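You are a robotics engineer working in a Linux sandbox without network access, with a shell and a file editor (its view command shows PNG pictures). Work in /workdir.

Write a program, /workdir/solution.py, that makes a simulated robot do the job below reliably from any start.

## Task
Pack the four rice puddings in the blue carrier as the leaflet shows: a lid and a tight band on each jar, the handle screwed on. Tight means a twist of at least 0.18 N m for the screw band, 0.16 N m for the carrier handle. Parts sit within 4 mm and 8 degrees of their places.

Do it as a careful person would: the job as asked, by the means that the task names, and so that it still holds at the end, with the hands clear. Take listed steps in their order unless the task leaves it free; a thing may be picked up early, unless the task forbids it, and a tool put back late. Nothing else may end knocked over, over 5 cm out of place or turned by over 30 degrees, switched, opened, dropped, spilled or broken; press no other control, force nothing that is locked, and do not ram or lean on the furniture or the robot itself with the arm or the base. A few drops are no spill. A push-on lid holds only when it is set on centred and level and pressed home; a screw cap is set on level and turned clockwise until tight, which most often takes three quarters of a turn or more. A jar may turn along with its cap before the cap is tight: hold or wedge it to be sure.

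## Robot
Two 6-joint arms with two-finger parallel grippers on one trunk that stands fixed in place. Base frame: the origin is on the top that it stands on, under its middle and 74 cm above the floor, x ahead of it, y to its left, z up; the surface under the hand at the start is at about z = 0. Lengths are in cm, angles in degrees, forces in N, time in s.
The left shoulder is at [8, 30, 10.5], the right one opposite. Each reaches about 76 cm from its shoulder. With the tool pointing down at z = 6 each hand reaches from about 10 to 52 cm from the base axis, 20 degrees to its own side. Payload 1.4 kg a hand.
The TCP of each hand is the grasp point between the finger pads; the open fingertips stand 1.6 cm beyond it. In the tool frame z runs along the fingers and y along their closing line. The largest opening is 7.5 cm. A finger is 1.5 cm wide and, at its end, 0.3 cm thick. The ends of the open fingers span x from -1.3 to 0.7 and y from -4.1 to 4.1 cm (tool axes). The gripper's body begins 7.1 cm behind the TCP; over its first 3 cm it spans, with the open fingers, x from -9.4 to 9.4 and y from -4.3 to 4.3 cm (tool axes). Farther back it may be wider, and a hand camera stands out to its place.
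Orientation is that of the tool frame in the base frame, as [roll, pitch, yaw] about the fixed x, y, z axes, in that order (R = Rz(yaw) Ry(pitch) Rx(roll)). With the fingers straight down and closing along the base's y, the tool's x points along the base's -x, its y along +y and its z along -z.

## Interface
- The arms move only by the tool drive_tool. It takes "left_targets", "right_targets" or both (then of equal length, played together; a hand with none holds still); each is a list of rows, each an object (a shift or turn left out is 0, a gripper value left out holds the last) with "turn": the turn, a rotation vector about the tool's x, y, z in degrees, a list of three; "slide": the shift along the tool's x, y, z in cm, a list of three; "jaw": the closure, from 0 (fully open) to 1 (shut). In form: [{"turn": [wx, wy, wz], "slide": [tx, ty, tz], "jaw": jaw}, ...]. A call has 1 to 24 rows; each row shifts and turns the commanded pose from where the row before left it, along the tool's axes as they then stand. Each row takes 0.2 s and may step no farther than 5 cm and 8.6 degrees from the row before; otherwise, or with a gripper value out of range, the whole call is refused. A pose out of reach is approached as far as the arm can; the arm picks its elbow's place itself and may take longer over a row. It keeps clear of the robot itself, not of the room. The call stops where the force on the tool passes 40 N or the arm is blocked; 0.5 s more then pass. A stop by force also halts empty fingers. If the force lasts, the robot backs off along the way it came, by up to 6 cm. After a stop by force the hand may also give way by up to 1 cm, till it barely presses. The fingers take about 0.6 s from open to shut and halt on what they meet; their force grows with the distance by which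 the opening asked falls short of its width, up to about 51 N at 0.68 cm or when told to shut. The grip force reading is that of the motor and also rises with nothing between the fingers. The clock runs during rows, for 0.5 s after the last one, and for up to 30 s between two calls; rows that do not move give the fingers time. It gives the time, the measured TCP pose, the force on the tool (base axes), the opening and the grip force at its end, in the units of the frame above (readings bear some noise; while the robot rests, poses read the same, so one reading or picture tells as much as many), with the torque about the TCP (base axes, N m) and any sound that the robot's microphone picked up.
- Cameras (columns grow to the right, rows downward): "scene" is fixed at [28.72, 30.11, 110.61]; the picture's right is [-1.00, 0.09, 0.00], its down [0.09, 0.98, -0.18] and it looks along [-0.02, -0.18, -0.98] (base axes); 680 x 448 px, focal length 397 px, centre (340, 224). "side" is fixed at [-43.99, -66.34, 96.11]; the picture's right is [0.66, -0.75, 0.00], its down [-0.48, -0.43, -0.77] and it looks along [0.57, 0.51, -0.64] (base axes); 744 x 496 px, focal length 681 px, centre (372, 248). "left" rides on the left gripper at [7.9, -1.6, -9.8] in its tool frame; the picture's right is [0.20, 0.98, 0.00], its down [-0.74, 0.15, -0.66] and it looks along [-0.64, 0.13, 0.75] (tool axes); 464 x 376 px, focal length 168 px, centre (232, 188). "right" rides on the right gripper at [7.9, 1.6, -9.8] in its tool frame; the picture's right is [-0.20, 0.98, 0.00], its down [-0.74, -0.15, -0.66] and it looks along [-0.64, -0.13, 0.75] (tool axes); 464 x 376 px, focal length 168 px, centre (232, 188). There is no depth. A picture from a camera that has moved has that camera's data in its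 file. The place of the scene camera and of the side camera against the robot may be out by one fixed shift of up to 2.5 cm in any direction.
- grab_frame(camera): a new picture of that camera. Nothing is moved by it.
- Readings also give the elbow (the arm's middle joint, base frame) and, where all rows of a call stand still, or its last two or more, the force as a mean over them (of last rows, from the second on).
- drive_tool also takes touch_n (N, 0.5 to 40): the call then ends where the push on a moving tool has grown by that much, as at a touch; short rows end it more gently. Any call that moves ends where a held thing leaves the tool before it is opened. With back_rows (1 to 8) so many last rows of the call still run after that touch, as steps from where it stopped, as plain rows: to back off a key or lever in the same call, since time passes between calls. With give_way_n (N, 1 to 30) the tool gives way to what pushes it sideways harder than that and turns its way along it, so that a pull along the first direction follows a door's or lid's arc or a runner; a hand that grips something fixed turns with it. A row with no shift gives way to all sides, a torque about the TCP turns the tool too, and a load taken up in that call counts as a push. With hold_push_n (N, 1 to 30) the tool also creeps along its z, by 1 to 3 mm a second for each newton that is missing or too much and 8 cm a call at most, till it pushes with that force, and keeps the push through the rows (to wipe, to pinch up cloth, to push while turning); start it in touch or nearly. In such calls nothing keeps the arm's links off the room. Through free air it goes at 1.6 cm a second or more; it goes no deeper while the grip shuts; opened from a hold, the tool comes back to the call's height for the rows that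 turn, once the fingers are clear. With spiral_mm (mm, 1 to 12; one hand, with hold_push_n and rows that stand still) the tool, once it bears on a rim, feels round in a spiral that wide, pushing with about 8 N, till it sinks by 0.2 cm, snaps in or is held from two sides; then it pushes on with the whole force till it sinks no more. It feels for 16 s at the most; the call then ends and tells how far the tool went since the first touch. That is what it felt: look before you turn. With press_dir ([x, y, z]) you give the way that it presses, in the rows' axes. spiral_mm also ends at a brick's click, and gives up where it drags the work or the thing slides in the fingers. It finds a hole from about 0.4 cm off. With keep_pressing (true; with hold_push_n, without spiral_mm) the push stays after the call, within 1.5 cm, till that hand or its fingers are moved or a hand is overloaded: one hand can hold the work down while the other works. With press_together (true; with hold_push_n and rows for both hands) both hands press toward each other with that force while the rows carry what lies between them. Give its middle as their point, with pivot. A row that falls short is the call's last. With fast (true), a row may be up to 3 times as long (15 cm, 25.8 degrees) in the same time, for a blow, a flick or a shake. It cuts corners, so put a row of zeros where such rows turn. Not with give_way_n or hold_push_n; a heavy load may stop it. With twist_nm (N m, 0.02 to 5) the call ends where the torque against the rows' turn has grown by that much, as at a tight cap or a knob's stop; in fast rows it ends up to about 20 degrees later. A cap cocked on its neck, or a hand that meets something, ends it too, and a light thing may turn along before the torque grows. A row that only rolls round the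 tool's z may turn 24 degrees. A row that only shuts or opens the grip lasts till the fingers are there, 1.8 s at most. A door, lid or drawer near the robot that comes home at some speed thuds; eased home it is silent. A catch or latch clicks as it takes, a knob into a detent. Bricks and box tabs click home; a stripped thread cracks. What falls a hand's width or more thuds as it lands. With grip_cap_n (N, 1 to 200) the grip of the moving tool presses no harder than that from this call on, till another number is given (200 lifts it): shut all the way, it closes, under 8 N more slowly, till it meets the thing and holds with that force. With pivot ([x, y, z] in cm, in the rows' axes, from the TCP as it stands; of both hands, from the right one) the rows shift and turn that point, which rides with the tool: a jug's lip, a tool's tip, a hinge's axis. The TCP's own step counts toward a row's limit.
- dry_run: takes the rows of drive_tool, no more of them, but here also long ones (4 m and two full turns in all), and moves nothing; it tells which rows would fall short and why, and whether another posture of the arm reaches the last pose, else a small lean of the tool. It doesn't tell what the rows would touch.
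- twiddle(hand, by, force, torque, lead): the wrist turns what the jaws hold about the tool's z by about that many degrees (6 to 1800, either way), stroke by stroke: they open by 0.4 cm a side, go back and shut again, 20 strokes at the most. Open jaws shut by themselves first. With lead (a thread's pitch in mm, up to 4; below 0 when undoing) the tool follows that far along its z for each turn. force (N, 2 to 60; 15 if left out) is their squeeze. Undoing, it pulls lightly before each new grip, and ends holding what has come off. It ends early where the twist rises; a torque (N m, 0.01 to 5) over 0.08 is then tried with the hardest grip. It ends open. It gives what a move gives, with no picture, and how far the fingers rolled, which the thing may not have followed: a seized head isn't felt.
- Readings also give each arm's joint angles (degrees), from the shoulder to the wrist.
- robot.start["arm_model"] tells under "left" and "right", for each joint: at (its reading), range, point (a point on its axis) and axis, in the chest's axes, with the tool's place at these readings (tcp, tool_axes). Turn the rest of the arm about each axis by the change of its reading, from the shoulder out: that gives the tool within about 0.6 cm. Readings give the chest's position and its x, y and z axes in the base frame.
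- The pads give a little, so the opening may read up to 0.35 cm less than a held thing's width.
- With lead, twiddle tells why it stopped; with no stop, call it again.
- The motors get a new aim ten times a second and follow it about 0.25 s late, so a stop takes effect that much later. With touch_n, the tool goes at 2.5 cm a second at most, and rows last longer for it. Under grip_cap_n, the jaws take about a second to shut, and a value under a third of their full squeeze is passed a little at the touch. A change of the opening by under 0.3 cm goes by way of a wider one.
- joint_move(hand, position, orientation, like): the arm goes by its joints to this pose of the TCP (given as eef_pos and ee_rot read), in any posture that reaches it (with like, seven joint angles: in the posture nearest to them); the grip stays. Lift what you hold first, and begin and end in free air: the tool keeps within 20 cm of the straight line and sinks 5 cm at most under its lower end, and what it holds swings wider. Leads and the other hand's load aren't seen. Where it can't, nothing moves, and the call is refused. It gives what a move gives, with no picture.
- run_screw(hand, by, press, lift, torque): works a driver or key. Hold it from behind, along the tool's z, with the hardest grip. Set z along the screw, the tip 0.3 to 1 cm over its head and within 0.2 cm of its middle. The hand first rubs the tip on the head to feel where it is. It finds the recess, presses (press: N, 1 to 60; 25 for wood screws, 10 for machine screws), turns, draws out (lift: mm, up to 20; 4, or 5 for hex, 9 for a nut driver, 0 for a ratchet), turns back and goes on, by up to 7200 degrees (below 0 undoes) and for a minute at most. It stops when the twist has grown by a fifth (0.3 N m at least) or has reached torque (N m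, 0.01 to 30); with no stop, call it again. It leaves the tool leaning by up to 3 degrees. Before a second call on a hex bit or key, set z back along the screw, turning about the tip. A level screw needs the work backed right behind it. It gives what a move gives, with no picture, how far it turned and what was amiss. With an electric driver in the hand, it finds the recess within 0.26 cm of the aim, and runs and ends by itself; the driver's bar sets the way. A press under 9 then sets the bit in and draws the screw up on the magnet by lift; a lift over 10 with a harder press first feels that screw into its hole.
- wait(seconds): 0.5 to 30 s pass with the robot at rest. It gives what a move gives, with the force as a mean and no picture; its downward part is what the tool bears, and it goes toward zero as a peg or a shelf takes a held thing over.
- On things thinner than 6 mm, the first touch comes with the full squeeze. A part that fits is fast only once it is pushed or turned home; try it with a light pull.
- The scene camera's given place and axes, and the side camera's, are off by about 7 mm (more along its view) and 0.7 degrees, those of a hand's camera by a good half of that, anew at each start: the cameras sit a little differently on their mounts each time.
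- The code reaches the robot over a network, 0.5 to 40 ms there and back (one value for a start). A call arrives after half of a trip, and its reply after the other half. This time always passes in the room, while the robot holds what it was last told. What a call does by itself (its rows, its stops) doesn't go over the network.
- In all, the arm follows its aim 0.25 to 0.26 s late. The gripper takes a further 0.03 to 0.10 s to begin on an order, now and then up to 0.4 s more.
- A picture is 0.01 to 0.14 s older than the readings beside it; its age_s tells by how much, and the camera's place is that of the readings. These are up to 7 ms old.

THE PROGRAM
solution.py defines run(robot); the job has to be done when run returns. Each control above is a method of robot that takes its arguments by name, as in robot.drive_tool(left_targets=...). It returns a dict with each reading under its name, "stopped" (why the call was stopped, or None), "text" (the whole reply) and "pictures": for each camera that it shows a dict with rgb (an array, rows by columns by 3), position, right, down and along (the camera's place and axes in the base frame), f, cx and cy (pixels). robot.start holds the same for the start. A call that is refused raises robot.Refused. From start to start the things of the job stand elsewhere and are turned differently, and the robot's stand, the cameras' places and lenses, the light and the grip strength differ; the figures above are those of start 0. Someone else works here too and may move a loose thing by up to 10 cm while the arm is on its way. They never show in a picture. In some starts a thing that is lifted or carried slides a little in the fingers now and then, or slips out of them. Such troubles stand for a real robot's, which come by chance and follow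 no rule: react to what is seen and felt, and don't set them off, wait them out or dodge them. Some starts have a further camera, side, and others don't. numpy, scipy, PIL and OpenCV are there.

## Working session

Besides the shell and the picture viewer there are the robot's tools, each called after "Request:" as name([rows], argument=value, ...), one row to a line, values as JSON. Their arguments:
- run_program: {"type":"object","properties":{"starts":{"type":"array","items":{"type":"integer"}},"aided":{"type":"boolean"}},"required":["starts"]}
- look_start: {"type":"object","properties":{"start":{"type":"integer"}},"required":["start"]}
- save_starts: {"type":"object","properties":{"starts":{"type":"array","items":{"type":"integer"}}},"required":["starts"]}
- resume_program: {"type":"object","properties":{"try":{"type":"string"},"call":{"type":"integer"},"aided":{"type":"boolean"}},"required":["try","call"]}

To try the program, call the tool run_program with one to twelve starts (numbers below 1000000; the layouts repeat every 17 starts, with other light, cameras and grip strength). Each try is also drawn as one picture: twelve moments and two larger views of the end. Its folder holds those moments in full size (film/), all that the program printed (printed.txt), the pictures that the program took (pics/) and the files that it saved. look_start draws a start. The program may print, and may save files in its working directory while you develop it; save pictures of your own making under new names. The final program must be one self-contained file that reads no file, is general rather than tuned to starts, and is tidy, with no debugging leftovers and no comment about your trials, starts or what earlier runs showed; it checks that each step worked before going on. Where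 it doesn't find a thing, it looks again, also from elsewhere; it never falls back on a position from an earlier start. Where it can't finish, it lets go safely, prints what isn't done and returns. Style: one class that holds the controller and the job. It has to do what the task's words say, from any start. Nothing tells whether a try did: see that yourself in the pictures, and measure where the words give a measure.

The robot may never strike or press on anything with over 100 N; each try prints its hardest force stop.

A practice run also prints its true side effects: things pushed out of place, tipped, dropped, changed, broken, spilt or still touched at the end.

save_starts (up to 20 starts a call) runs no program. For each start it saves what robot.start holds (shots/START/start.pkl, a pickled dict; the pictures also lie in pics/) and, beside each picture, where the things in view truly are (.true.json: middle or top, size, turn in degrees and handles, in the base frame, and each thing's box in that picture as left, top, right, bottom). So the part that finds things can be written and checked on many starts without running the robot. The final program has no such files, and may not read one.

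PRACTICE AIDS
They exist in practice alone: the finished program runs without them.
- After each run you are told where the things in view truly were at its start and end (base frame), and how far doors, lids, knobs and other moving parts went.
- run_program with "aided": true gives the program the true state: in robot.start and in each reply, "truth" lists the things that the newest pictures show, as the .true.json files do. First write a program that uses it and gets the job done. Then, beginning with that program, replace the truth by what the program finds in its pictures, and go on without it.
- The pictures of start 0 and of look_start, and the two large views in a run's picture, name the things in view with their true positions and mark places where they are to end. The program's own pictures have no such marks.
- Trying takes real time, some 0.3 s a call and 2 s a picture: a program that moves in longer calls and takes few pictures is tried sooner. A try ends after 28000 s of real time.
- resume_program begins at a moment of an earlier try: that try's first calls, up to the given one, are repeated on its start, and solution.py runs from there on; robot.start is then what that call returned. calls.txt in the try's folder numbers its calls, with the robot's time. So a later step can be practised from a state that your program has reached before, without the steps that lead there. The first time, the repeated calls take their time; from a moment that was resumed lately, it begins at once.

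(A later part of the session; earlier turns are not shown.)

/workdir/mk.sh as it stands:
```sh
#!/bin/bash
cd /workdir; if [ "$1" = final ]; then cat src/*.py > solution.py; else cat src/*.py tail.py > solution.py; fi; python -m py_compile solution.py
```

```bash
cd /workdir && sed -n 204,240p runs/023_start5/log.txt | cut -c1-200; echo; awk '$1>=650 && $1<=690' runs/023_start12/log.txt | cut -c1-190
```

```text
 709 #511   carrier 0.64 n3675 [-0.03  0.02 -0.04] -0.3 [([41.1, 11.8, 2.0], 7.0)]
 709 #511 STOCK bo(34,39 t0 0.90) bo(35,-16 t0 0.85) ha(27,-4 t0 0.83) cpu 2 [0, 0]
 709 #511    UNFOUND band [46.93  6.73  8.1 ] tilt 38 yaw -150.0
 709 #511   measure band 0.76 n502 [-0.04  0.01 -0.1 ] tilt 0.2 TRUE d[-0.03 -0.02  0.  ] z7.4 tilt 0 yaw 42.0
 709 #511   measure band 0.77 n603 [ 0.03 -0.   -0.11] tilt 0.1 TRUE d[-0.02  0.03  0.01] z7.4 tilt 0 yaw 134.0
 709 #511   measure band 0.70 n497 [ 0.05  0.   -0.15] tilt 0.1 TRUE d[-0.06 -0.03  0.05] z7.4 tilt 0 yaw 129.0
 709 #511   measure band 0.49 n541 [-0.67  0.03 -0.78] tilt 0.1 TRUE d[ 1.84 -1.12  0.99] z8.1 tilt 38 yaw -150.0
 709 #511   NOT SEATED band 2
 709 #511 STOCK bo(34,39 t0 0.90) bo(35,-16 t0 0.85) ha(27,-4 t0 0.83) ba(47,7 t37 0.69) cpu 8 [0, 0]
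 709 #511   measure band 0.76 n502 [-0.04  0.01 -0.1 ] tilt 0.2 TRUE d[-0.03 -0.02  0.  ] z7.4 tilt 0 yaw 42.0
 709 #511   measure band 0.77 n603 [ 0.03 -0.   -0.11] tilt 0.1 TRUE d[-0.02  0.03  0.01] z7.4 tilt 0 yaw 134.0
 709 #511   measure band 0.70 n500 [ 0.05  0.   -0.15] tilt 0.1 TRUE d[-0.06 -0.03  0.05] z7.4 tilt 0 yaw 129.0
 709 #511 PICK band right lean 34 cost 2.9 [46.58  7.15  7.47] t37 seat 2 [45.79  7.84  6.7 ] t0 [ 29.  46. -32.  43.  39.  12.]
 726 #514   measure band 0.81 n141 [ 0.1  -0.14 -0.03] tilt 37.6 TRUE d[-0.05  0.08  0.03] z8.1 tilt 38 yaw -150.0
 731 #518   grip 5.1 27.4 [-0.08  0.05  0.04]
 735 #522   hold 0.85 n140 [ 0.1  -0.01  0.02] [-0.5  1.5 -0. ] gap 5.1 tilt 2.5 TRUE d[-0.06 -0.    0.03] z9.8 tilt 2 yaw -160.0
 735 #522   carrier 0.67 n755 [-0.02 -0.03 -0.04] 0.1 [([41.1, 11.8, 2.0], 7.0)]
 737 #523     low cmd 1.80 [-0.03 -0.14  1.46] F [-1.4, -2.2, -1.9]
 738 #524     low cmd 1.30 [ 0.01 -0.09  1.18] F [1.2, 1.5, 1.0]
 739 #525     low cmd -0.45 [ 0.06 -0.02 -0.07] F [1.2, 2.1, 1.4]
 739 #525   lower True
 739 #526   hold 0.74 n140 [ 0.22 -0.03 -0.01] [-0.6  1.1 -0.1] gap 5.1 tilt 0.8 TRUE d[-0.09 -0.13  0.07] z7.9 tilt 0 yaw -160.0
 741 #527   stroke right None 35 total 35 z 9.06 M [0.0, 0.03, 0.03] F [-2.0, -2.5, -1.1] 5.1
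 744 #530   measure band 0.80 n138 [ 0.06  0.05 -0.11] tilt 0.1 TRUE d[ 0.01 -0.15  0.12] z7.9 tilt 0 yaw 166.0
 751 #535   carrier 0.65 n857 [-0.   -0.09 -0.  ] -0.0 [([41.1, 11.8, 2.0], 7.0)]
 756 #538   grip 5.24 26.7 [ 0.01 -0.09 -0.13]
 763 #540   stroke left None 160 total 195 z 8.82 M [-0.06, 0.0, 0.05] F [-2.9, 0.7, 0.7] 5.24
 770 #543   grip 5.07 26.8 [ 0.06  0.09 -0.27]
 777 #545   stroke left None 160 total 354 z 8.58 M [-0.03, 0.0, 0.01] F [-3.8, 1.5, -0.5] 5.07
 786 #549   grip 5.19 28.2 [0.08 0.11 0.01]
 790 #550   stroke left stopped in r 107 total 461 z 8.78 M [0.03, 0.02, -0.02] F [1.9, -1.1, 0.7] 5.2
 798 #555   grip 5.16 26.8 [ 0.16  0.16 -0.03]
 799 #556   stroke left stopped in r 4 total 465 z 8.81 M [0.0, -0.1, 0.0] F [-3.0, 2.4, -2.7] 5.21
 802 #559   carrier 0.62 n845 [ 0.02  0.01 -0.04] -0.1 [([41.1, 11.8, 2.0], 7.0)]
 802 #559   measure band 0.66 n147 [ 0.02 -0.02 -0.06] tilt 0.1 TRUE d[ 0.06  0.03 -0.04] z7.4 tilt 0 yaw 100.0
 802 #559 PICK handle left lean 24 cost 0.0 [27.01 -4.33  1.  ] t0 seat 0 [40.66 11.74  2.7 ] t0 [-58.  15.  -1.  51.   0.  -4.]
 806 #562   measure handle 0.89 n111 [ 0.06  0.04 -0.  ] tilt 0.1 TRUE d[-0.15  0.01 -0.  ] z7.1 tilt 0 yaw 179.0

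 653 #438   measure handle 0.71 n116 [ 0.03 -0.07 -0.01] tilt 0.1 TRUE d[ 0.22  0.02 -0.  ] z6.1 tilt 0 yaw 32.0
 658 #441   grip 3.48 31.8 [-0.18  0.11  0.17]
 665 #446   hold 0.79 n119 [ 0.02 -0.06  0.06] [-0.2  0.  -0. ] gap 3.48 tilt 1.2 TRUE d[ 0.    0.04 -0.02] z12.7 tilt 1 yaw 108.0
 665 #446   carrier 0.75 n579 [-0.03  0.05 -0.  ] 0.0 [([39.7, 4.6, 2.0], -175.0)]
 667 #447     low cmd 1.70 [ 0.25 -0.39  1.32] F [1.7, 0.4, 0.5]
 668 #448     low cmd 1.20 [ 0.04 -0.23  0.89] F [-3.6, -4.4, -3.3]
 669 #449     low cmd 0.89 [ 0.12 -0.11  0.92] F [1.5, 2.2, 0.4]
 670 #450     low cmd 0.92 [ 0.1  -0.12  0.92] F [1.8, 2.2, 0.6]
 672 #451     low cmd -0.45 [ 0.09 -0.03  0.71] F [1.9, -0.2, 3.4]
 681 #453     stir [0.2  0.12 0.69] F [-0.5, -0.8, 1.7]
 681 #453   lower False
 681 #454   hold 0.81 n108 [-0.25 -0.06 -0.09] [-0.2  1.9 -0.1] gap 3.48 tilt 0.5 TRUE d[-0.08  0.06  0.24] z10.1 tilt 1 yaw 109.0
 684 #458   hold 0.81 n120 [-0.17 -0.06 -0.09] [-0.1  1.7  0.1] gap 3.48 tilt 0.4 TRUE d[-0.14  0.06  0.17] z12.8 tilt 0 yaw 109.0
 684 #458   carrier 0.76 n566 [ 0.03 -0.07 -0.01] 0.1 [([39.7, 4.6, 2.0], -175.0)]
 686 #459     low cmd 1.70 [-0.04 -0.01  1.72] F [1.9, 2.1, -0.3]
 687 #460     low cmd 1.20 [-0.06  0.11  1.39] F [0.4, 0.8, 0.4]
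 688 #461     low cmd 1.39 [-0.07  0.07  1.31] F [1.1, 2.1, 0.2]
 690 #462     low cmd -0.45 [0.05 0.21 0.57] F [1.7, 0.8, 3.1]
```

```bash
cd /workdir && cat src/d_kinds.py src/f_find.py
```

```text
# --------------------------------------------------------------------------------------- things

def piece(corners, sides, behind=(), within=(), above=-np.inf, below=np.inf):
    """The hull of some corners as a piece of a thing.

    Its sides say how surely the thing's colour is (+) or isn't (-) inside and outside its outline.
    The outline counts only where it is not behind, and is within, the pieces with these numbers,
    and for an eye above and below these heights.
    """
    return Record(corners=corners, sides=sides, behind=behind, within=within, above=above, below=below)


def rings(*levels, square=0.0):
    """Corners on circles given as (height, radius), or on squares with corners of that radius."""
    angles = (np.arange(32) + .5) * np.pi / 16
    circle = np.c_[np.cos(angles), np.sin(angles), 0 * angles]
    return np.vstack([radius * circle + square * np.sign(circle) + height * Z for height, radius in levels])


def ramp(value, low, high):
    return np.clip((value - low) / (high - low), 0, 1)


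def blue_tone(red, blue):
    return ramp(blue - red, .08, .25) * ramp(blue, .02, .1)


def cream_tone(red, blue):
    return ramp(blue, -.07, -.12) * ramp(blue, -.33, -.25) * ramp(red, -.03, .02) * ramp(red, .23, .17)


def jar_tone(red, blue):
    """Cream as it looks in the shade, too."""
    return ramp(blue, -.05, -.1) * ramp(blue, -.45, -.33) * ramp(red, -.03, .02) * ramp(red, .26, .19)


def mint_tone(red, blue):
    return ramp(red, -.04, -.12) * ramp(blue, .13, .07)


def brown_tone(red, blue):
    return ramp(red + .8 * blue, 0, .1) * ramp(red, .15, .28) * ramp(red + 2.5 * blue, .05, -.15)


def grey_tone(red, blue):
    return ramp(blue, -.3, -.2) * ramp(red, -.11, -.04) * ramp(red, .23, .15)


def board_tone(red, blue):
    return ramp(red, .06, .1) * ramp(red, .29, .22) * ramp(blue, -.15, -.22)


def grip(height, lean, width, cost=0.0, pad=(.25, 0, 1.6), yaw=0, final=True):
    """A way to hold a thing: this point of the pads lies on its axis, and the tool leans from that axis.

    A grip that isn't final serves only to move or turn the thing over, not to seat it.
    """
    return Record(pose=along(Z, height) @ about(Z, yaw * DEG) @ about(Y, (180 - lean) * DEG) @ shift(np.negative(pad)),
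                  lean=lean, width=width, opening=min(width + (2.2 if height > 1 else 1.75), 7.45),
                  cost=cost + min(((lean - 20) / 20) ** 2, 2), final=final)


def tip_grips(height, width):
    """Ways to hold a flat thing with the very tips of the fingers. Those that lean far serve in awkward places."""
    return [grip(height + abs(lean) / 130, lean, width, pad=(.25 if lean >= 0 else -.35, 0, 1.6), final=0 <= lean < 40)
            for lean in (-45, -28, -15, 0, 10, 18, 26, 34, 43, 55)]


# What is known of each kind of thing:
#   tone, faint     its colour, and the contrast at which its edges begin to count
#   pieces          its shape for the eye
#   solids          its shape for the hand: half length, half width, corner radius, bottom, top
#   grips, yaws     how it can be held
#   slack           how loosely its pose in the fingers is known
#   squeeze, rise   the jaws' force on it, and the length of the fingers' way out
#   tumbles, rolls  the tilts and turns at which it may lie after a fall; it can be laid down at the first tilt
#   footing         the edge on which it rocks, and the tilt from which it surely rights itself
#   base, seats     what it goes on, and where in the carrier
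#   entry           the height at which it meets a seat
#   caught          how far aside, how high and how tilted it lies when it has caught on a seat's edge
#   pitch, travel   of its thread
DECK = 2.7
POCKETS = grid((-4.6, 4.6), (-4.6, 4.6), (1,))
ANY_YAW, QUARTERS = np.arange(0, 360, 15) * DEG, np.arange(0, 360, 90) * DEG
CARRIER = Record(
    name='carrier', tone=blue_tone, faint=.06, height=DECK,
    pieces=[piece(grid((-9.46, 9.46), (-9.46, 9.46), (0, DECK)), (1, -1)),
            piece(grid((-9.46, 9.46), (-9.46, 9.46), (DECK,)), (1, 1), within=[0]),
            *[piece(pocket + grid((-2.7, 2.7), (-2.7, 2.7), (DECK - 1,)), (1, 1)) for pocket in POCKETS]],
    solids=[(9.5, 9.5, 0, 0, DECK), (0, 0, .5, 0, 4)])
BOARD = Record(
    name='board', tone=board_tone, faint=.04, height=1.0, count=2,
    pieces=[piece(grid((-14, 14), (-13, 13), (1,)), (.7, -.3))],
    solids=[(14, 13, 0, -1, .8)])
JAR = Record(
    name='jar', tone=jar_tone, faint=.04, height=6.6, count=4, base=CARRIER,
    pieces=[piece(np.vstack([rings((0, .9), (.3, 1.2), (5.1, 1.2), square=1.4), rings((5.15, 2.2))]), (.7, -.3)),
            piece(rings((5.15, 2.2), (6.6, 2.2)), (0, 0), behind=[0]),
            piece(rings((5.15, 2.2), (6.6, 2.2)), (0, 0), within=[0], above=5.3),
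            piece(rings((6.6, 1.9)), (0, 0), above=6.6),
            piece(rings((5.3, 1.78)), (0, 0), within=[3], above=6.6),
            piece(rings((5.1, 1.2), square=1.4), (0, 0), behind=[1], within=[0], above=5.1)],
    solids=[(1.4, 1.4, 1.2, 0, 5.1), (0, 0, 2.2, 4, 6.6)],
    grips=[grip(2.3 + abs(lean) / 100, lean, 5.2) for lean in (-50, -45, -40, -30, -20, -10, 0, 10, 20, 28, 36, 45, 55)]
    + [grip(3.4, lean, 5.2, 1, (-.1, 0, .8)) for lean in (-105, -90, -75, -65, -55, 55, 65, 75, 90, 105)]
    + [grip(3.2, lean, 6.3, 3, (-.1, 0, .8), yaw=45) for lean in (-105, -90, -75, -65, -55, 45, 55, 65, 75, 90, 105)],
    yaws=QUARTERS, slack=(.4, .1, .4, 1.5, 4, 4), squeeze=45, rise=5.5,
    tumbles=(90, 55, 25), rolls=(0, 45), footing=(2.3, 26),
    seats=POCKETS, entry=1.7, caught=(.8, 1, 23), pitch=0, travel=0)
LID = Record(
    name='lid', tone=mint_tone, faint=.05, height=2.2, count=4, base=JAR,
    pieces=[piece(rings((.75, 2.25), (.92, 2.25), (1, 2.15)), (.8, -.8), behind=[1], above=.8),
            piece(rings((1, .69), (2.1, .64), (2.2, .52)), (.8, 0), above=.8),
            piece(rings((0, 1.5), (.25, 1.75), (.6, 1.8)), (.8, -.7), below=.8),
            piece(rings((.6, 2.2), (.92, 2.25)), (0, -.8), behind=[2], below=.8)],
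    solids=[(0, 0, 2.25, 0, 1), (0, 0, .65, 0, 2.2)],
    grips=tip_grips(1.25, 1.3)
    + [grip(.78, lean, 4.5, 2, (0, 0, 1.1), final=False) for lean in (-140, -112, -97, 97, 120, 145, 170)],
    yaws=ANY_YAW, slack=(1, .1, 1, 1.5, 8, 4), squeeze=20, rise=3.5,
    tumbles=(143, 110, 65, 30, 0), rolls=(0,), footing=(1.5, 75),
    seats=POCKETS + 6 * Z, entry=.6, caught=(0, .4, 11), pitch=0, travel=0)
BAND = Record(
    name='band', tone=grey_tone, faint=.08, height=1.6, count=4, base=LID,
    pieces=[piece(rings((0, 2.69), (1.45, 2.62), (1.6, 2.55)), (.3, -.2)),
            piece(rings((1.6, 2.55)), (.7, 0), within=[0], above=1.6),
            piece(rings((1.6, 1.62)), (0, .7), above=1.6),
            piece(rings((0, 2.3)), (0, .5), below=0),
            piece(rings((1.45, 1.62)), (0, .5), within=[3], below=0)],
    solids=[(0, 0, 2.65, 0, 1.6)],
    grips=tip_grips(.35, 5.25)
    + [grip(.8, lean, 5.25, 2, (pad, 0, 1.35), final=False)
       for lean, pad in ((-136, .25), (-90, 0), (90, 0), (148.5, -.25))],
    yaws=ANY_YAW, slack=(.4, .1, .4, 8, 4, 4), squeeze=30, rise=4.0,
    tumbles=(90, 180, 140, 35, 0), rolls=(0,), footing=(2.65, 55),
    seats=POCKETS + 5.7 * Z, entry=.9, caught=(0, .35, 10), pitch=.33, travel=.42)
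HANDLE = Record(
    name='handle', tone=brown_tone, faint=.08, height=12.2, count=1, base=CARRIER,
    pieces=[piece(rings((0, 1.38), (1.6, 1.38), (2.05, .95)), (.7, -.4), behind=[1, 2]),
            piece(rings((2.05, .95), (8.9, .95)), (.7, -.4), behind=[0, 2]),
            piece(rings((8.9, .95), (10.1, 1.78), (11.45, 1.78), (12.2, 1.05)), (.7, -.4), behind=[1]),
            piece(rings((1.6, 1.38)), (.5, .5), behind=[1, 2], within=[0], above=1.6)],
    solids=[(0, 0, 1.4, 0, 2), (0, 0, 1, 0, 10), (0, 0, 1.8, 9.4, 12.2)],
    grips=[grip(10.85, lean, 3.6, pad=(-.4, 0, .2)) for lean in (5, 15, 24, 32, 40)]
    + [grip(10.85, lean, 3.6, pad=(-.3, 0, .6), final=lean < 50) for lean in (48, 56, 64, 72, 80, 90)]
    + [grip(height, lean, 2.0, pad=(-.1, 0, .85), final=False)
       for height, lean in ((7.3, -105), (7.3, -90), (7.3, -75), (7.3, -65), (6.5, 73),
                            (4.4, 73), (4.4, 85), (4.4, 100), (6.5, 110), (6.5, 130))],
    yaws=ANY_YAW, slack=(.4, .1, .4, 1.5, 4, 4), squeeze=40, rise=4.0,
    tumbles=(89, 115, 70, 45, 20), rolls=(0,), footing=(1.35, 4),
    seats=DECK * Z[None], entry=.8, caught=(0, .35, 10), pitch=.15, travel=.5)
PARTS = JAR, LID, BAND, HANDLE


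def is_part(thing):
    return any(thing.kind is kind for kind in PARTS)


def corners_of(kind):
    return np.vstack([each.corners for each in kind.pieces])


def shown_kind(thing):
    """A thing's kind, less what a pocket hides of it."""
    if thing.seat is None:
        return thing.kind
    floor = [-np.inf, -np.inf, DECK - thing.kind.seats[0, 2]]
    pieces = [Record(**{**vars(each), 'corners': np.maximum(each.corners, floor)}) for each in thing.kind.pieces]
    return Record(**{**vars(thing.kind), 'pieces': pieces})


# ---------------------------------------------------------------------------- finding the things

TABLE_LOW, TABLE_HIGH, CELL = (4, -68), (64, 72), .3
CLUTTER_CELL = 1.5
ROBOT_FEET = np.array([(6, 30), (6, -30), (0, 0)])


def table_votes(views, height, measure, steepness=1):
    """The mean over all views of what they show on a level plane; steep views may count more."""
    points = plane(TABLE_LOW, TABLE_HIGH, CELL, height).astype(np.float32)
    total, weights = 0, .3 ** steepness
    for view in views:
        rays, pixels = place(view.eye).astype(np.float32) - points, project(view, points)
        weight = sample(view.open, pixels) * (25 * rays[..., 2] / np.einsum('ijk,ijk->ij', rays, rays)) ** steepness
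        total, weights = total + weight * measure(view, sample(view.image, pixels)), weights + weight
    return total / weights


def tone_votes(views, height, tone):
    return table_votes(views, height, lambda view, colours: tone(*tint(colours, view.arm.white)))


def edge_directions(view, colours):
    """Edges as complex numbers of twice their angle, so that dark-to-light and light-to-dark agree."""
    shade = np.log(colours + 20)
    doubled = ((cv2.Sobel(shade, -1, 0, 1) + 1j * cv2.Sobel(shade, -1, 1, 0)) ** 2).sum(2)
    return doubled / (abs(doubled) + .5)


def ring_votes(views, height, radii):
    edges = table_votes(views, height, edge_directions, steepness=3)
    around = plane((-3.3, -3.3), (3.4, 3.4), CELL, 0) @ [1, 1j, 0]
    stencil = np.exp(2j * np.angle(around)) * sum(np.exp(-.5 * ((abs(around) - r) / .2) ** 2) for r in radii)
    stencil /= abs(stencil).sum()
    return cv2.filter2D(edges.real, -1, stencil.real) + cv2.filter2D(edges.imag, -1, stencil.imag)


def blobs(votes, radius):
    near, far = (cv2.GaussianBlur(votes, (0, 0), share * radius / CELL) for share in (.4, 1.6))
    return near - far


def peaks(votes, count, apart=3.0):
    points = plane(TABLE_LOW, TABLE_HIGH, CELL, 0)
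    highest = votes == cv2.dilate(votes, np.ones((2 * int(apart / CELL) + 1,) * 2))
    return points[highest][np.argsort(-votes[highest])[:count]]


def board_edge(spot, things):
    """How far a spot lies outside the nearest board, and the way that leads off that board."""
    edges = [(np.inf, X)]
    for board in (thing for thing in things if thing.kind is BOARD):
        local = place(inv(board.pose) @ shift(spot))[:2]
        side = (abs(local) - (14, 13)).argmax()
        edges.append(((abs(local) - (14, 13)).max(), np.sign(local[side]) * board.pose[:3, side]))
    return min(edges, key=lambda edge: edge[0])


def rests(kind, spot, things):
    """The ways in which a thing may stand with its middle over a spot: on the table, a board or its edge."""
    outside, way = board_edge(spot, things)
    poses = [shift(spot)] * int(outside > .5) + [shift(spot + Z)] * int(outside < 2)
    for tilt in np.array([13, 23]) * DEG if -1 < outside < 5 else ():
        poses.append(shift(spot + np.sin(tilt) * (2.4 * Z - kind.height / 2 * way)) @ about(np.cross(Z, way), tilt))
    return [pose @ about(Z, yaw * DEG) for pose in poses for yaw in ((0, 30, 60) if kind is JAR else (0,))]


def tumbled(kind, yaw, tilt, roll):
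    """The pose of a thing that is so turned, with its middle over the origin and its lowest point level with it."""
    pose = about(Z, yaw * DEG) @ about(Y, tilt * DEG) @ about(Z, roll * DEG) @ along(Z, -kind.height / 2)
    return along(Z, -carry(pose, corners_of(kind))[:, 2].min()) @ pose


def carrier_edge(spot, things):
    """How far a spot lies outside the carrier, which is the first of the things."""
    return abs(place(inv(things[0].pose) @ shift(spot))[:2]).max() - 9.5


def floor_at(spot, things):
    """The height of the table, the board or the carrier's deck at a spot."""
    return DECK if carrier_edge(spot, things) < 0 else 1.0 * (board_edge(spot, things)[0] < 0)


def fallen_guesses(views, kind, things, found):
    """Lists of poses, one list for each doubtful find and each further place to which a thing may have fallen."""
    parts = [thing for thing in things if is_part(thing)] + found
    views = [Record(**{**vars(view), 'open': sight_of(view, kind, parts).mask}) for view in views]
    heights = np.add((0, 1, DECK), {'jar': 3, 'lid': 1.2, 'band': 1.5, 'handle': 1.6}[kind.name])
    if kind is BAND:
        votes = [ring_votes(views, height, (1.6, 2.65)) for height in heights]
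    else:
        votes = [blobs(tone_votes(views, height, cream_tone if kind is JAR else kind.tone), 2.8) for height in heights]
    poses = [tumbled(kind, yaw, tilt, roll) for tilt in kind.tumbles for roll in kind.rolls
             for yaw in np.linspace(0, 360, 1 + int(12 * np.sin(tilt * DEG)), endpoint=False)]
    feet = [min(carry(pose, corners_of(kind)), key=lambda corner: corner[2]) for pose in poses]
    doubtful = [middle_of(thing) * [1, 1, 0] for thing in found if thing.score < .72]
    for spot in (*doubtful, *peaks(np.max(votes, 0), 3)):
        yield [shift(spot + floor_at(spot + foot, things) * Z) @ pose for foot, pose in zip(feet, poses)]


def guesses(views, kind, things):
    """Lists of poses, one list for each place where a thing of this kind may be."""
    if kind is BOARD:
        votes, points = tone_votes(views, 1, board_tone)[::2, ::2], plane(TABLE_LOW, TABLE_HIGH, CELL, 0)[::2, ::2]
        for _ in range(3):
            pose = best_rectangle(votes, points, (14, 13), np.arange(0, 180, 3) * DEG)[1]
            votes = votes * (abs(carry(inv(pose), points)).max(-1) > 14)
            yield [pose, pose @ about(Z, 90 * DEG)]
    elif kind is JAR:
        rims = np.max([ring_votes(views, height, (1.9, 2.2, 2.7)) for height in (5.2, 6.2)], 0)
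        for spot in peaks(blobs(tone_votes(views, 3.5, cream_tone), 3) + .5 * blobs(rims, 1.5), 10):
            yield rests(kind, spot, things)
    elif kind is LID:
        for spot in peaks(blobs(tone_votes(views, 1.5, mint_tone), 2.2), 8):
            yield rests(kind, spot, things) + [shift(spot + Z) @ about(X, 3 * DEG)]
    elif kind is BAND:
        for spot in peaks(np.max([ring_votes(views, height, (1.6, 2.65)) for height in (1.6, 2.1, 2.6)], 0), 10):
            yield rests(kind, spot, things) + [shift(spot + Z) @ about(X, 3 * DEG)]
    else:
        low, middle, high = (tone_votes(views, height, brown_tone) for height in (2, 7, 11))
        for spot in peaks(np.minimum(blobs(high, 1.8), blobs(middle, 1.8)), 3):
            yield rests(kind, spot, things)
        points, low = plane(TABLE_LOW, TABLE_HIGH, CELL, 0), low - .5 * middle
        for _ in range(4):
            pose = best_rectangle(low, points, (6, 1.3), np.arange(0, 180, 8) * DEG)[1]
            low = low * (norm(points - place(pose), axis=-1) > 4)
            yield [pose @ along(Z, 1.9) @ about(Y, way * 87 * DEG) @ along(Z, slide - 6.1)
                   for way in (1, -1) for slide in (-1.5, 0, 1.5)]


def in_front(view, spot, things):
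    """The parts that are nearer to the eye than a spot."""
    eye = place(view.eye)
    return [thing for thing in things if is_part(thing)
            and 0 < (middle_of(thing) - eye) @ unit(spot - eye) < norm(spot - eye) - 1.2]


def best_views(views, spot, count=8):
    clear = [view for view in views if sees(view, spot + grid((-1.5, 1.5), (-1.5, 1.5), (0,))).all()]
    return sorted(clear, key=lambda view: norm(place(view.eye) - spot))[:count]


def leeway(pose):
    """How far a fit may take a thing from a guess: what stands level stays so."""
    return (2, 2, .08, .3, .3, 30) if is_level(pose) else (2, 2, .5, 12, 12, 30)


def refit(sights, pose, spread):
    """Fits a thing whose pose is roughly known. A jar's turn shows only faintly, so several are tried."""
    turns = np.array([0, -15, 15, -30, 30, 45] if sights and sights[0].kind is JAR else [0]) * DEG
    return max((fit_pose(sights, turned, spread, (5, 3, 2, 1.2, 1, 1)) for turned in pose @ about(Z, turns)),
               key=lambda fit: fit.score)


def fit_loose(sights, pose, things):
    """Fits a thing from close by. One that seemed to lean or hover a little may stand level after all."""
    spot, upright = place(pose) * [1, 1, 0], (1, 1, .08, .5, .5, 10)
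    level = shift(spot + floor_at(spot, things) * Z) @ about(Z, yaw_of(pose))
    fit = refit(sights, pose, upright if is_level(pose) else (1, 1, .15, 2, 2, 10))
    standing = refit(sights, level, upright) if alike(level, pose) else fit
    return standing if standing.score > fit.score - .05 else fit


def cocked(kind, pose):
    """The poses in which a thing may have caught on the edge of its seat."""
    aside, rise, tilt = kind.caught
    return pose @ about(Z, QUARTERS) @ shift([0, aside, rise]) @ about(X, tilt * DEG) @ about(Z, -QUARTERS)


def perched(kind, jar):
    """The poses in which a lid or a band may hang aslant or lie upside down on top of a jar."""
    yaws, tilts = grid(np.arange(0, 360, 45), (35, 165)).T * DEG
    return (shift(place(jar.pose) + 7.2 * Z) @ about(Z, yaws) @ along(X, 2.2 * np.sin(tilts)) @ about(Y, tilts)
            @ along(Z, -kind.height / 2))


def fit_seated(sights, thing):
    """Fits a thing in its seat. It counts as aslant only if that fits clearly better."""
    reaches = 4, 3, 2, 1.2, 1, 1
    level = fit_pose(sights, thing.pose, (.4, .4, .4, 1, 1, 3), reaches)
    aslant = [fit_pose(sights, guess, (.4, .4, .3, 4, 4, 3), reaches) for guess in cocked(thing.kind, thing.pose)]
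    return max(level, *aslant, key=lambda fit: fit.score + .02 * (fit is level))


def fit_hold(view, hold, others):
    """Fits a held thing, which may have slid down in the fingers or swung between them; a band may also sit askew."""
    kind, gripped, last = hold.thing.kind, view.tool @ hold.first, view.tool @ hold.pose
    pads = view.tool @ along(Z, .8) @ about(Y, (hold.grip.lean - 180) * DEG)
    view, corners = Record(**{**vars(view), 'open': view.open.copy()}), carry(hold.first, corners_of(kind))
    before_fingers = corners[corners[:, 0] >= min(.7, corners[:, 0].max())]
    fill_hull(view.open, project(view, carry(view.tool, before_fingers)), 1, grow=1)
    view.open[[0, 1, 2, -3, -2, -1]] = view.open[:, [0, 1, 2, -3, -2, -1]] = 0
    higher = [other for other in others if middle_of(other)[2] > last[2, 3]]
    sight = sight_of(view, kind, in_front(view, place(last), higher))
    fits = []
    for guess in [last] + [along(Z, -slide) @ pads @ about(Y, swing * DEG) @ inv(pads) @ gripped
                           for slide, swing in grid(np.arange(0, min(kind.height / 2, 2.5), .6), (0, -8, 8, -17, 17))]:
        fit = fit_pose([sight], guess, kind.slack, (7, 4, 3, 2, 1.2, 1)[2 * (guess is last):], pivot=pads)
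        fits.append((fit.score + .04 * alike(fit.pose, last), fit))
    return max(fits, key=lambda fit: fit[0])[1]


def find_all(views, kind, things, places):
    """The things of a kind that the views show at these places."""
    found = []
    for poses in places:
        spot = place(poses[0] @ along(Z, kind.height / 2))
        sights = [sight_of(view, kind, in_front(view, spot, things)) for view in best_views(views, spot)]
        fits = []
        for pose in poses:
            rough = fit_pose(sights[:5], pose, leeway(pose), (7, 4, 2, 1.5))
            fits.append((rough.score, rough.pose, pose))
        fits = [fit_pose(sights, rough, leeway(pose), (3.5, 2, 1.2, 1, 1), prior=pose)
                for _, rough, pose in sorted(fits, key=lambda fit: -fit[0])[:3]]
        fit = max(fits, key=lambda f: f.score + .05 * (np.sin(tilt_of(f.pose)) < .4 * DEG))
        if kind is JAR and fit.score > .5:
            fit = refit(sights, fit.pose, leeway(fit.pose))
        if fit.score > .56 and len(fit.scores) > 1 and norm(ROBOT_FEET - place(fit.pose)[:2], axis=1).min() > 7:
            found.append(Record(kind=kind, pose=fit.pose, score=fit.score))
    return found


def clutter_distances(views, things):
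    """A grid of distances to whatever else stands around the work: all that is never seen as wood or wall."""
    shape = np.ceil(np.r_[np.subtract(TABLE_HIGH, TABLE_LOW), 30] / CLUTTER_CELL).astype(int)
    points = CLUTTER_CELL * (np.moveaxis(np.indices(shape), 0, -1) + .5) + np.r_[TABLE_LOW, 0]
    seen = empty = 0
    for view in views:
        red, blue = tint(cv2.blur(view.image, (3, 3)), view.arm.white)
        seen = seen + sees(view, points)
        empty = empty + sees(view, points, view.open * (blue < -.11) * (red < -.85 * blue))
    known = [carry(thing.pose, 1.4 * thing.kind.pieces[0].corners if thing.kind is not BOARD
                   else thing.kind.pieces[0].corners)[:, :2] for thing in things]
    work = np.zeros(shape[:2], np.uint8)
    fill_hull(work, ((np.vstack(known + [ROBOT_FEET * [1, 1.3]]) - TABLE_LOW) / CLUTTER_CELL - .5)[:, ::-1], 1, grow=1)
    solid = binary_opening((seen >= 3) & (empty < .08 * seen) & (work == 0)[..., None], np.ones((2, 2, 1)))
    solid[0, 0, 0] = True
    return CLUTTER_CELL * (distance_transform_edt(~solid) - .5)
```

```bash
cd /workdir && ./mk.sh final && rm -rf src_024 && cp -r src src_024 && cp solution.py final_024.py && awk 'length>120' solution.py | wc -l && grep -n -E "truth|pickle|open\(|dev only|COCK" solution.py; wc -l solution.py; df -h /workdir | tail -1
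```

```text
0
1694 solution.py
/dev/vda        252G   15G   67G  18% /
```

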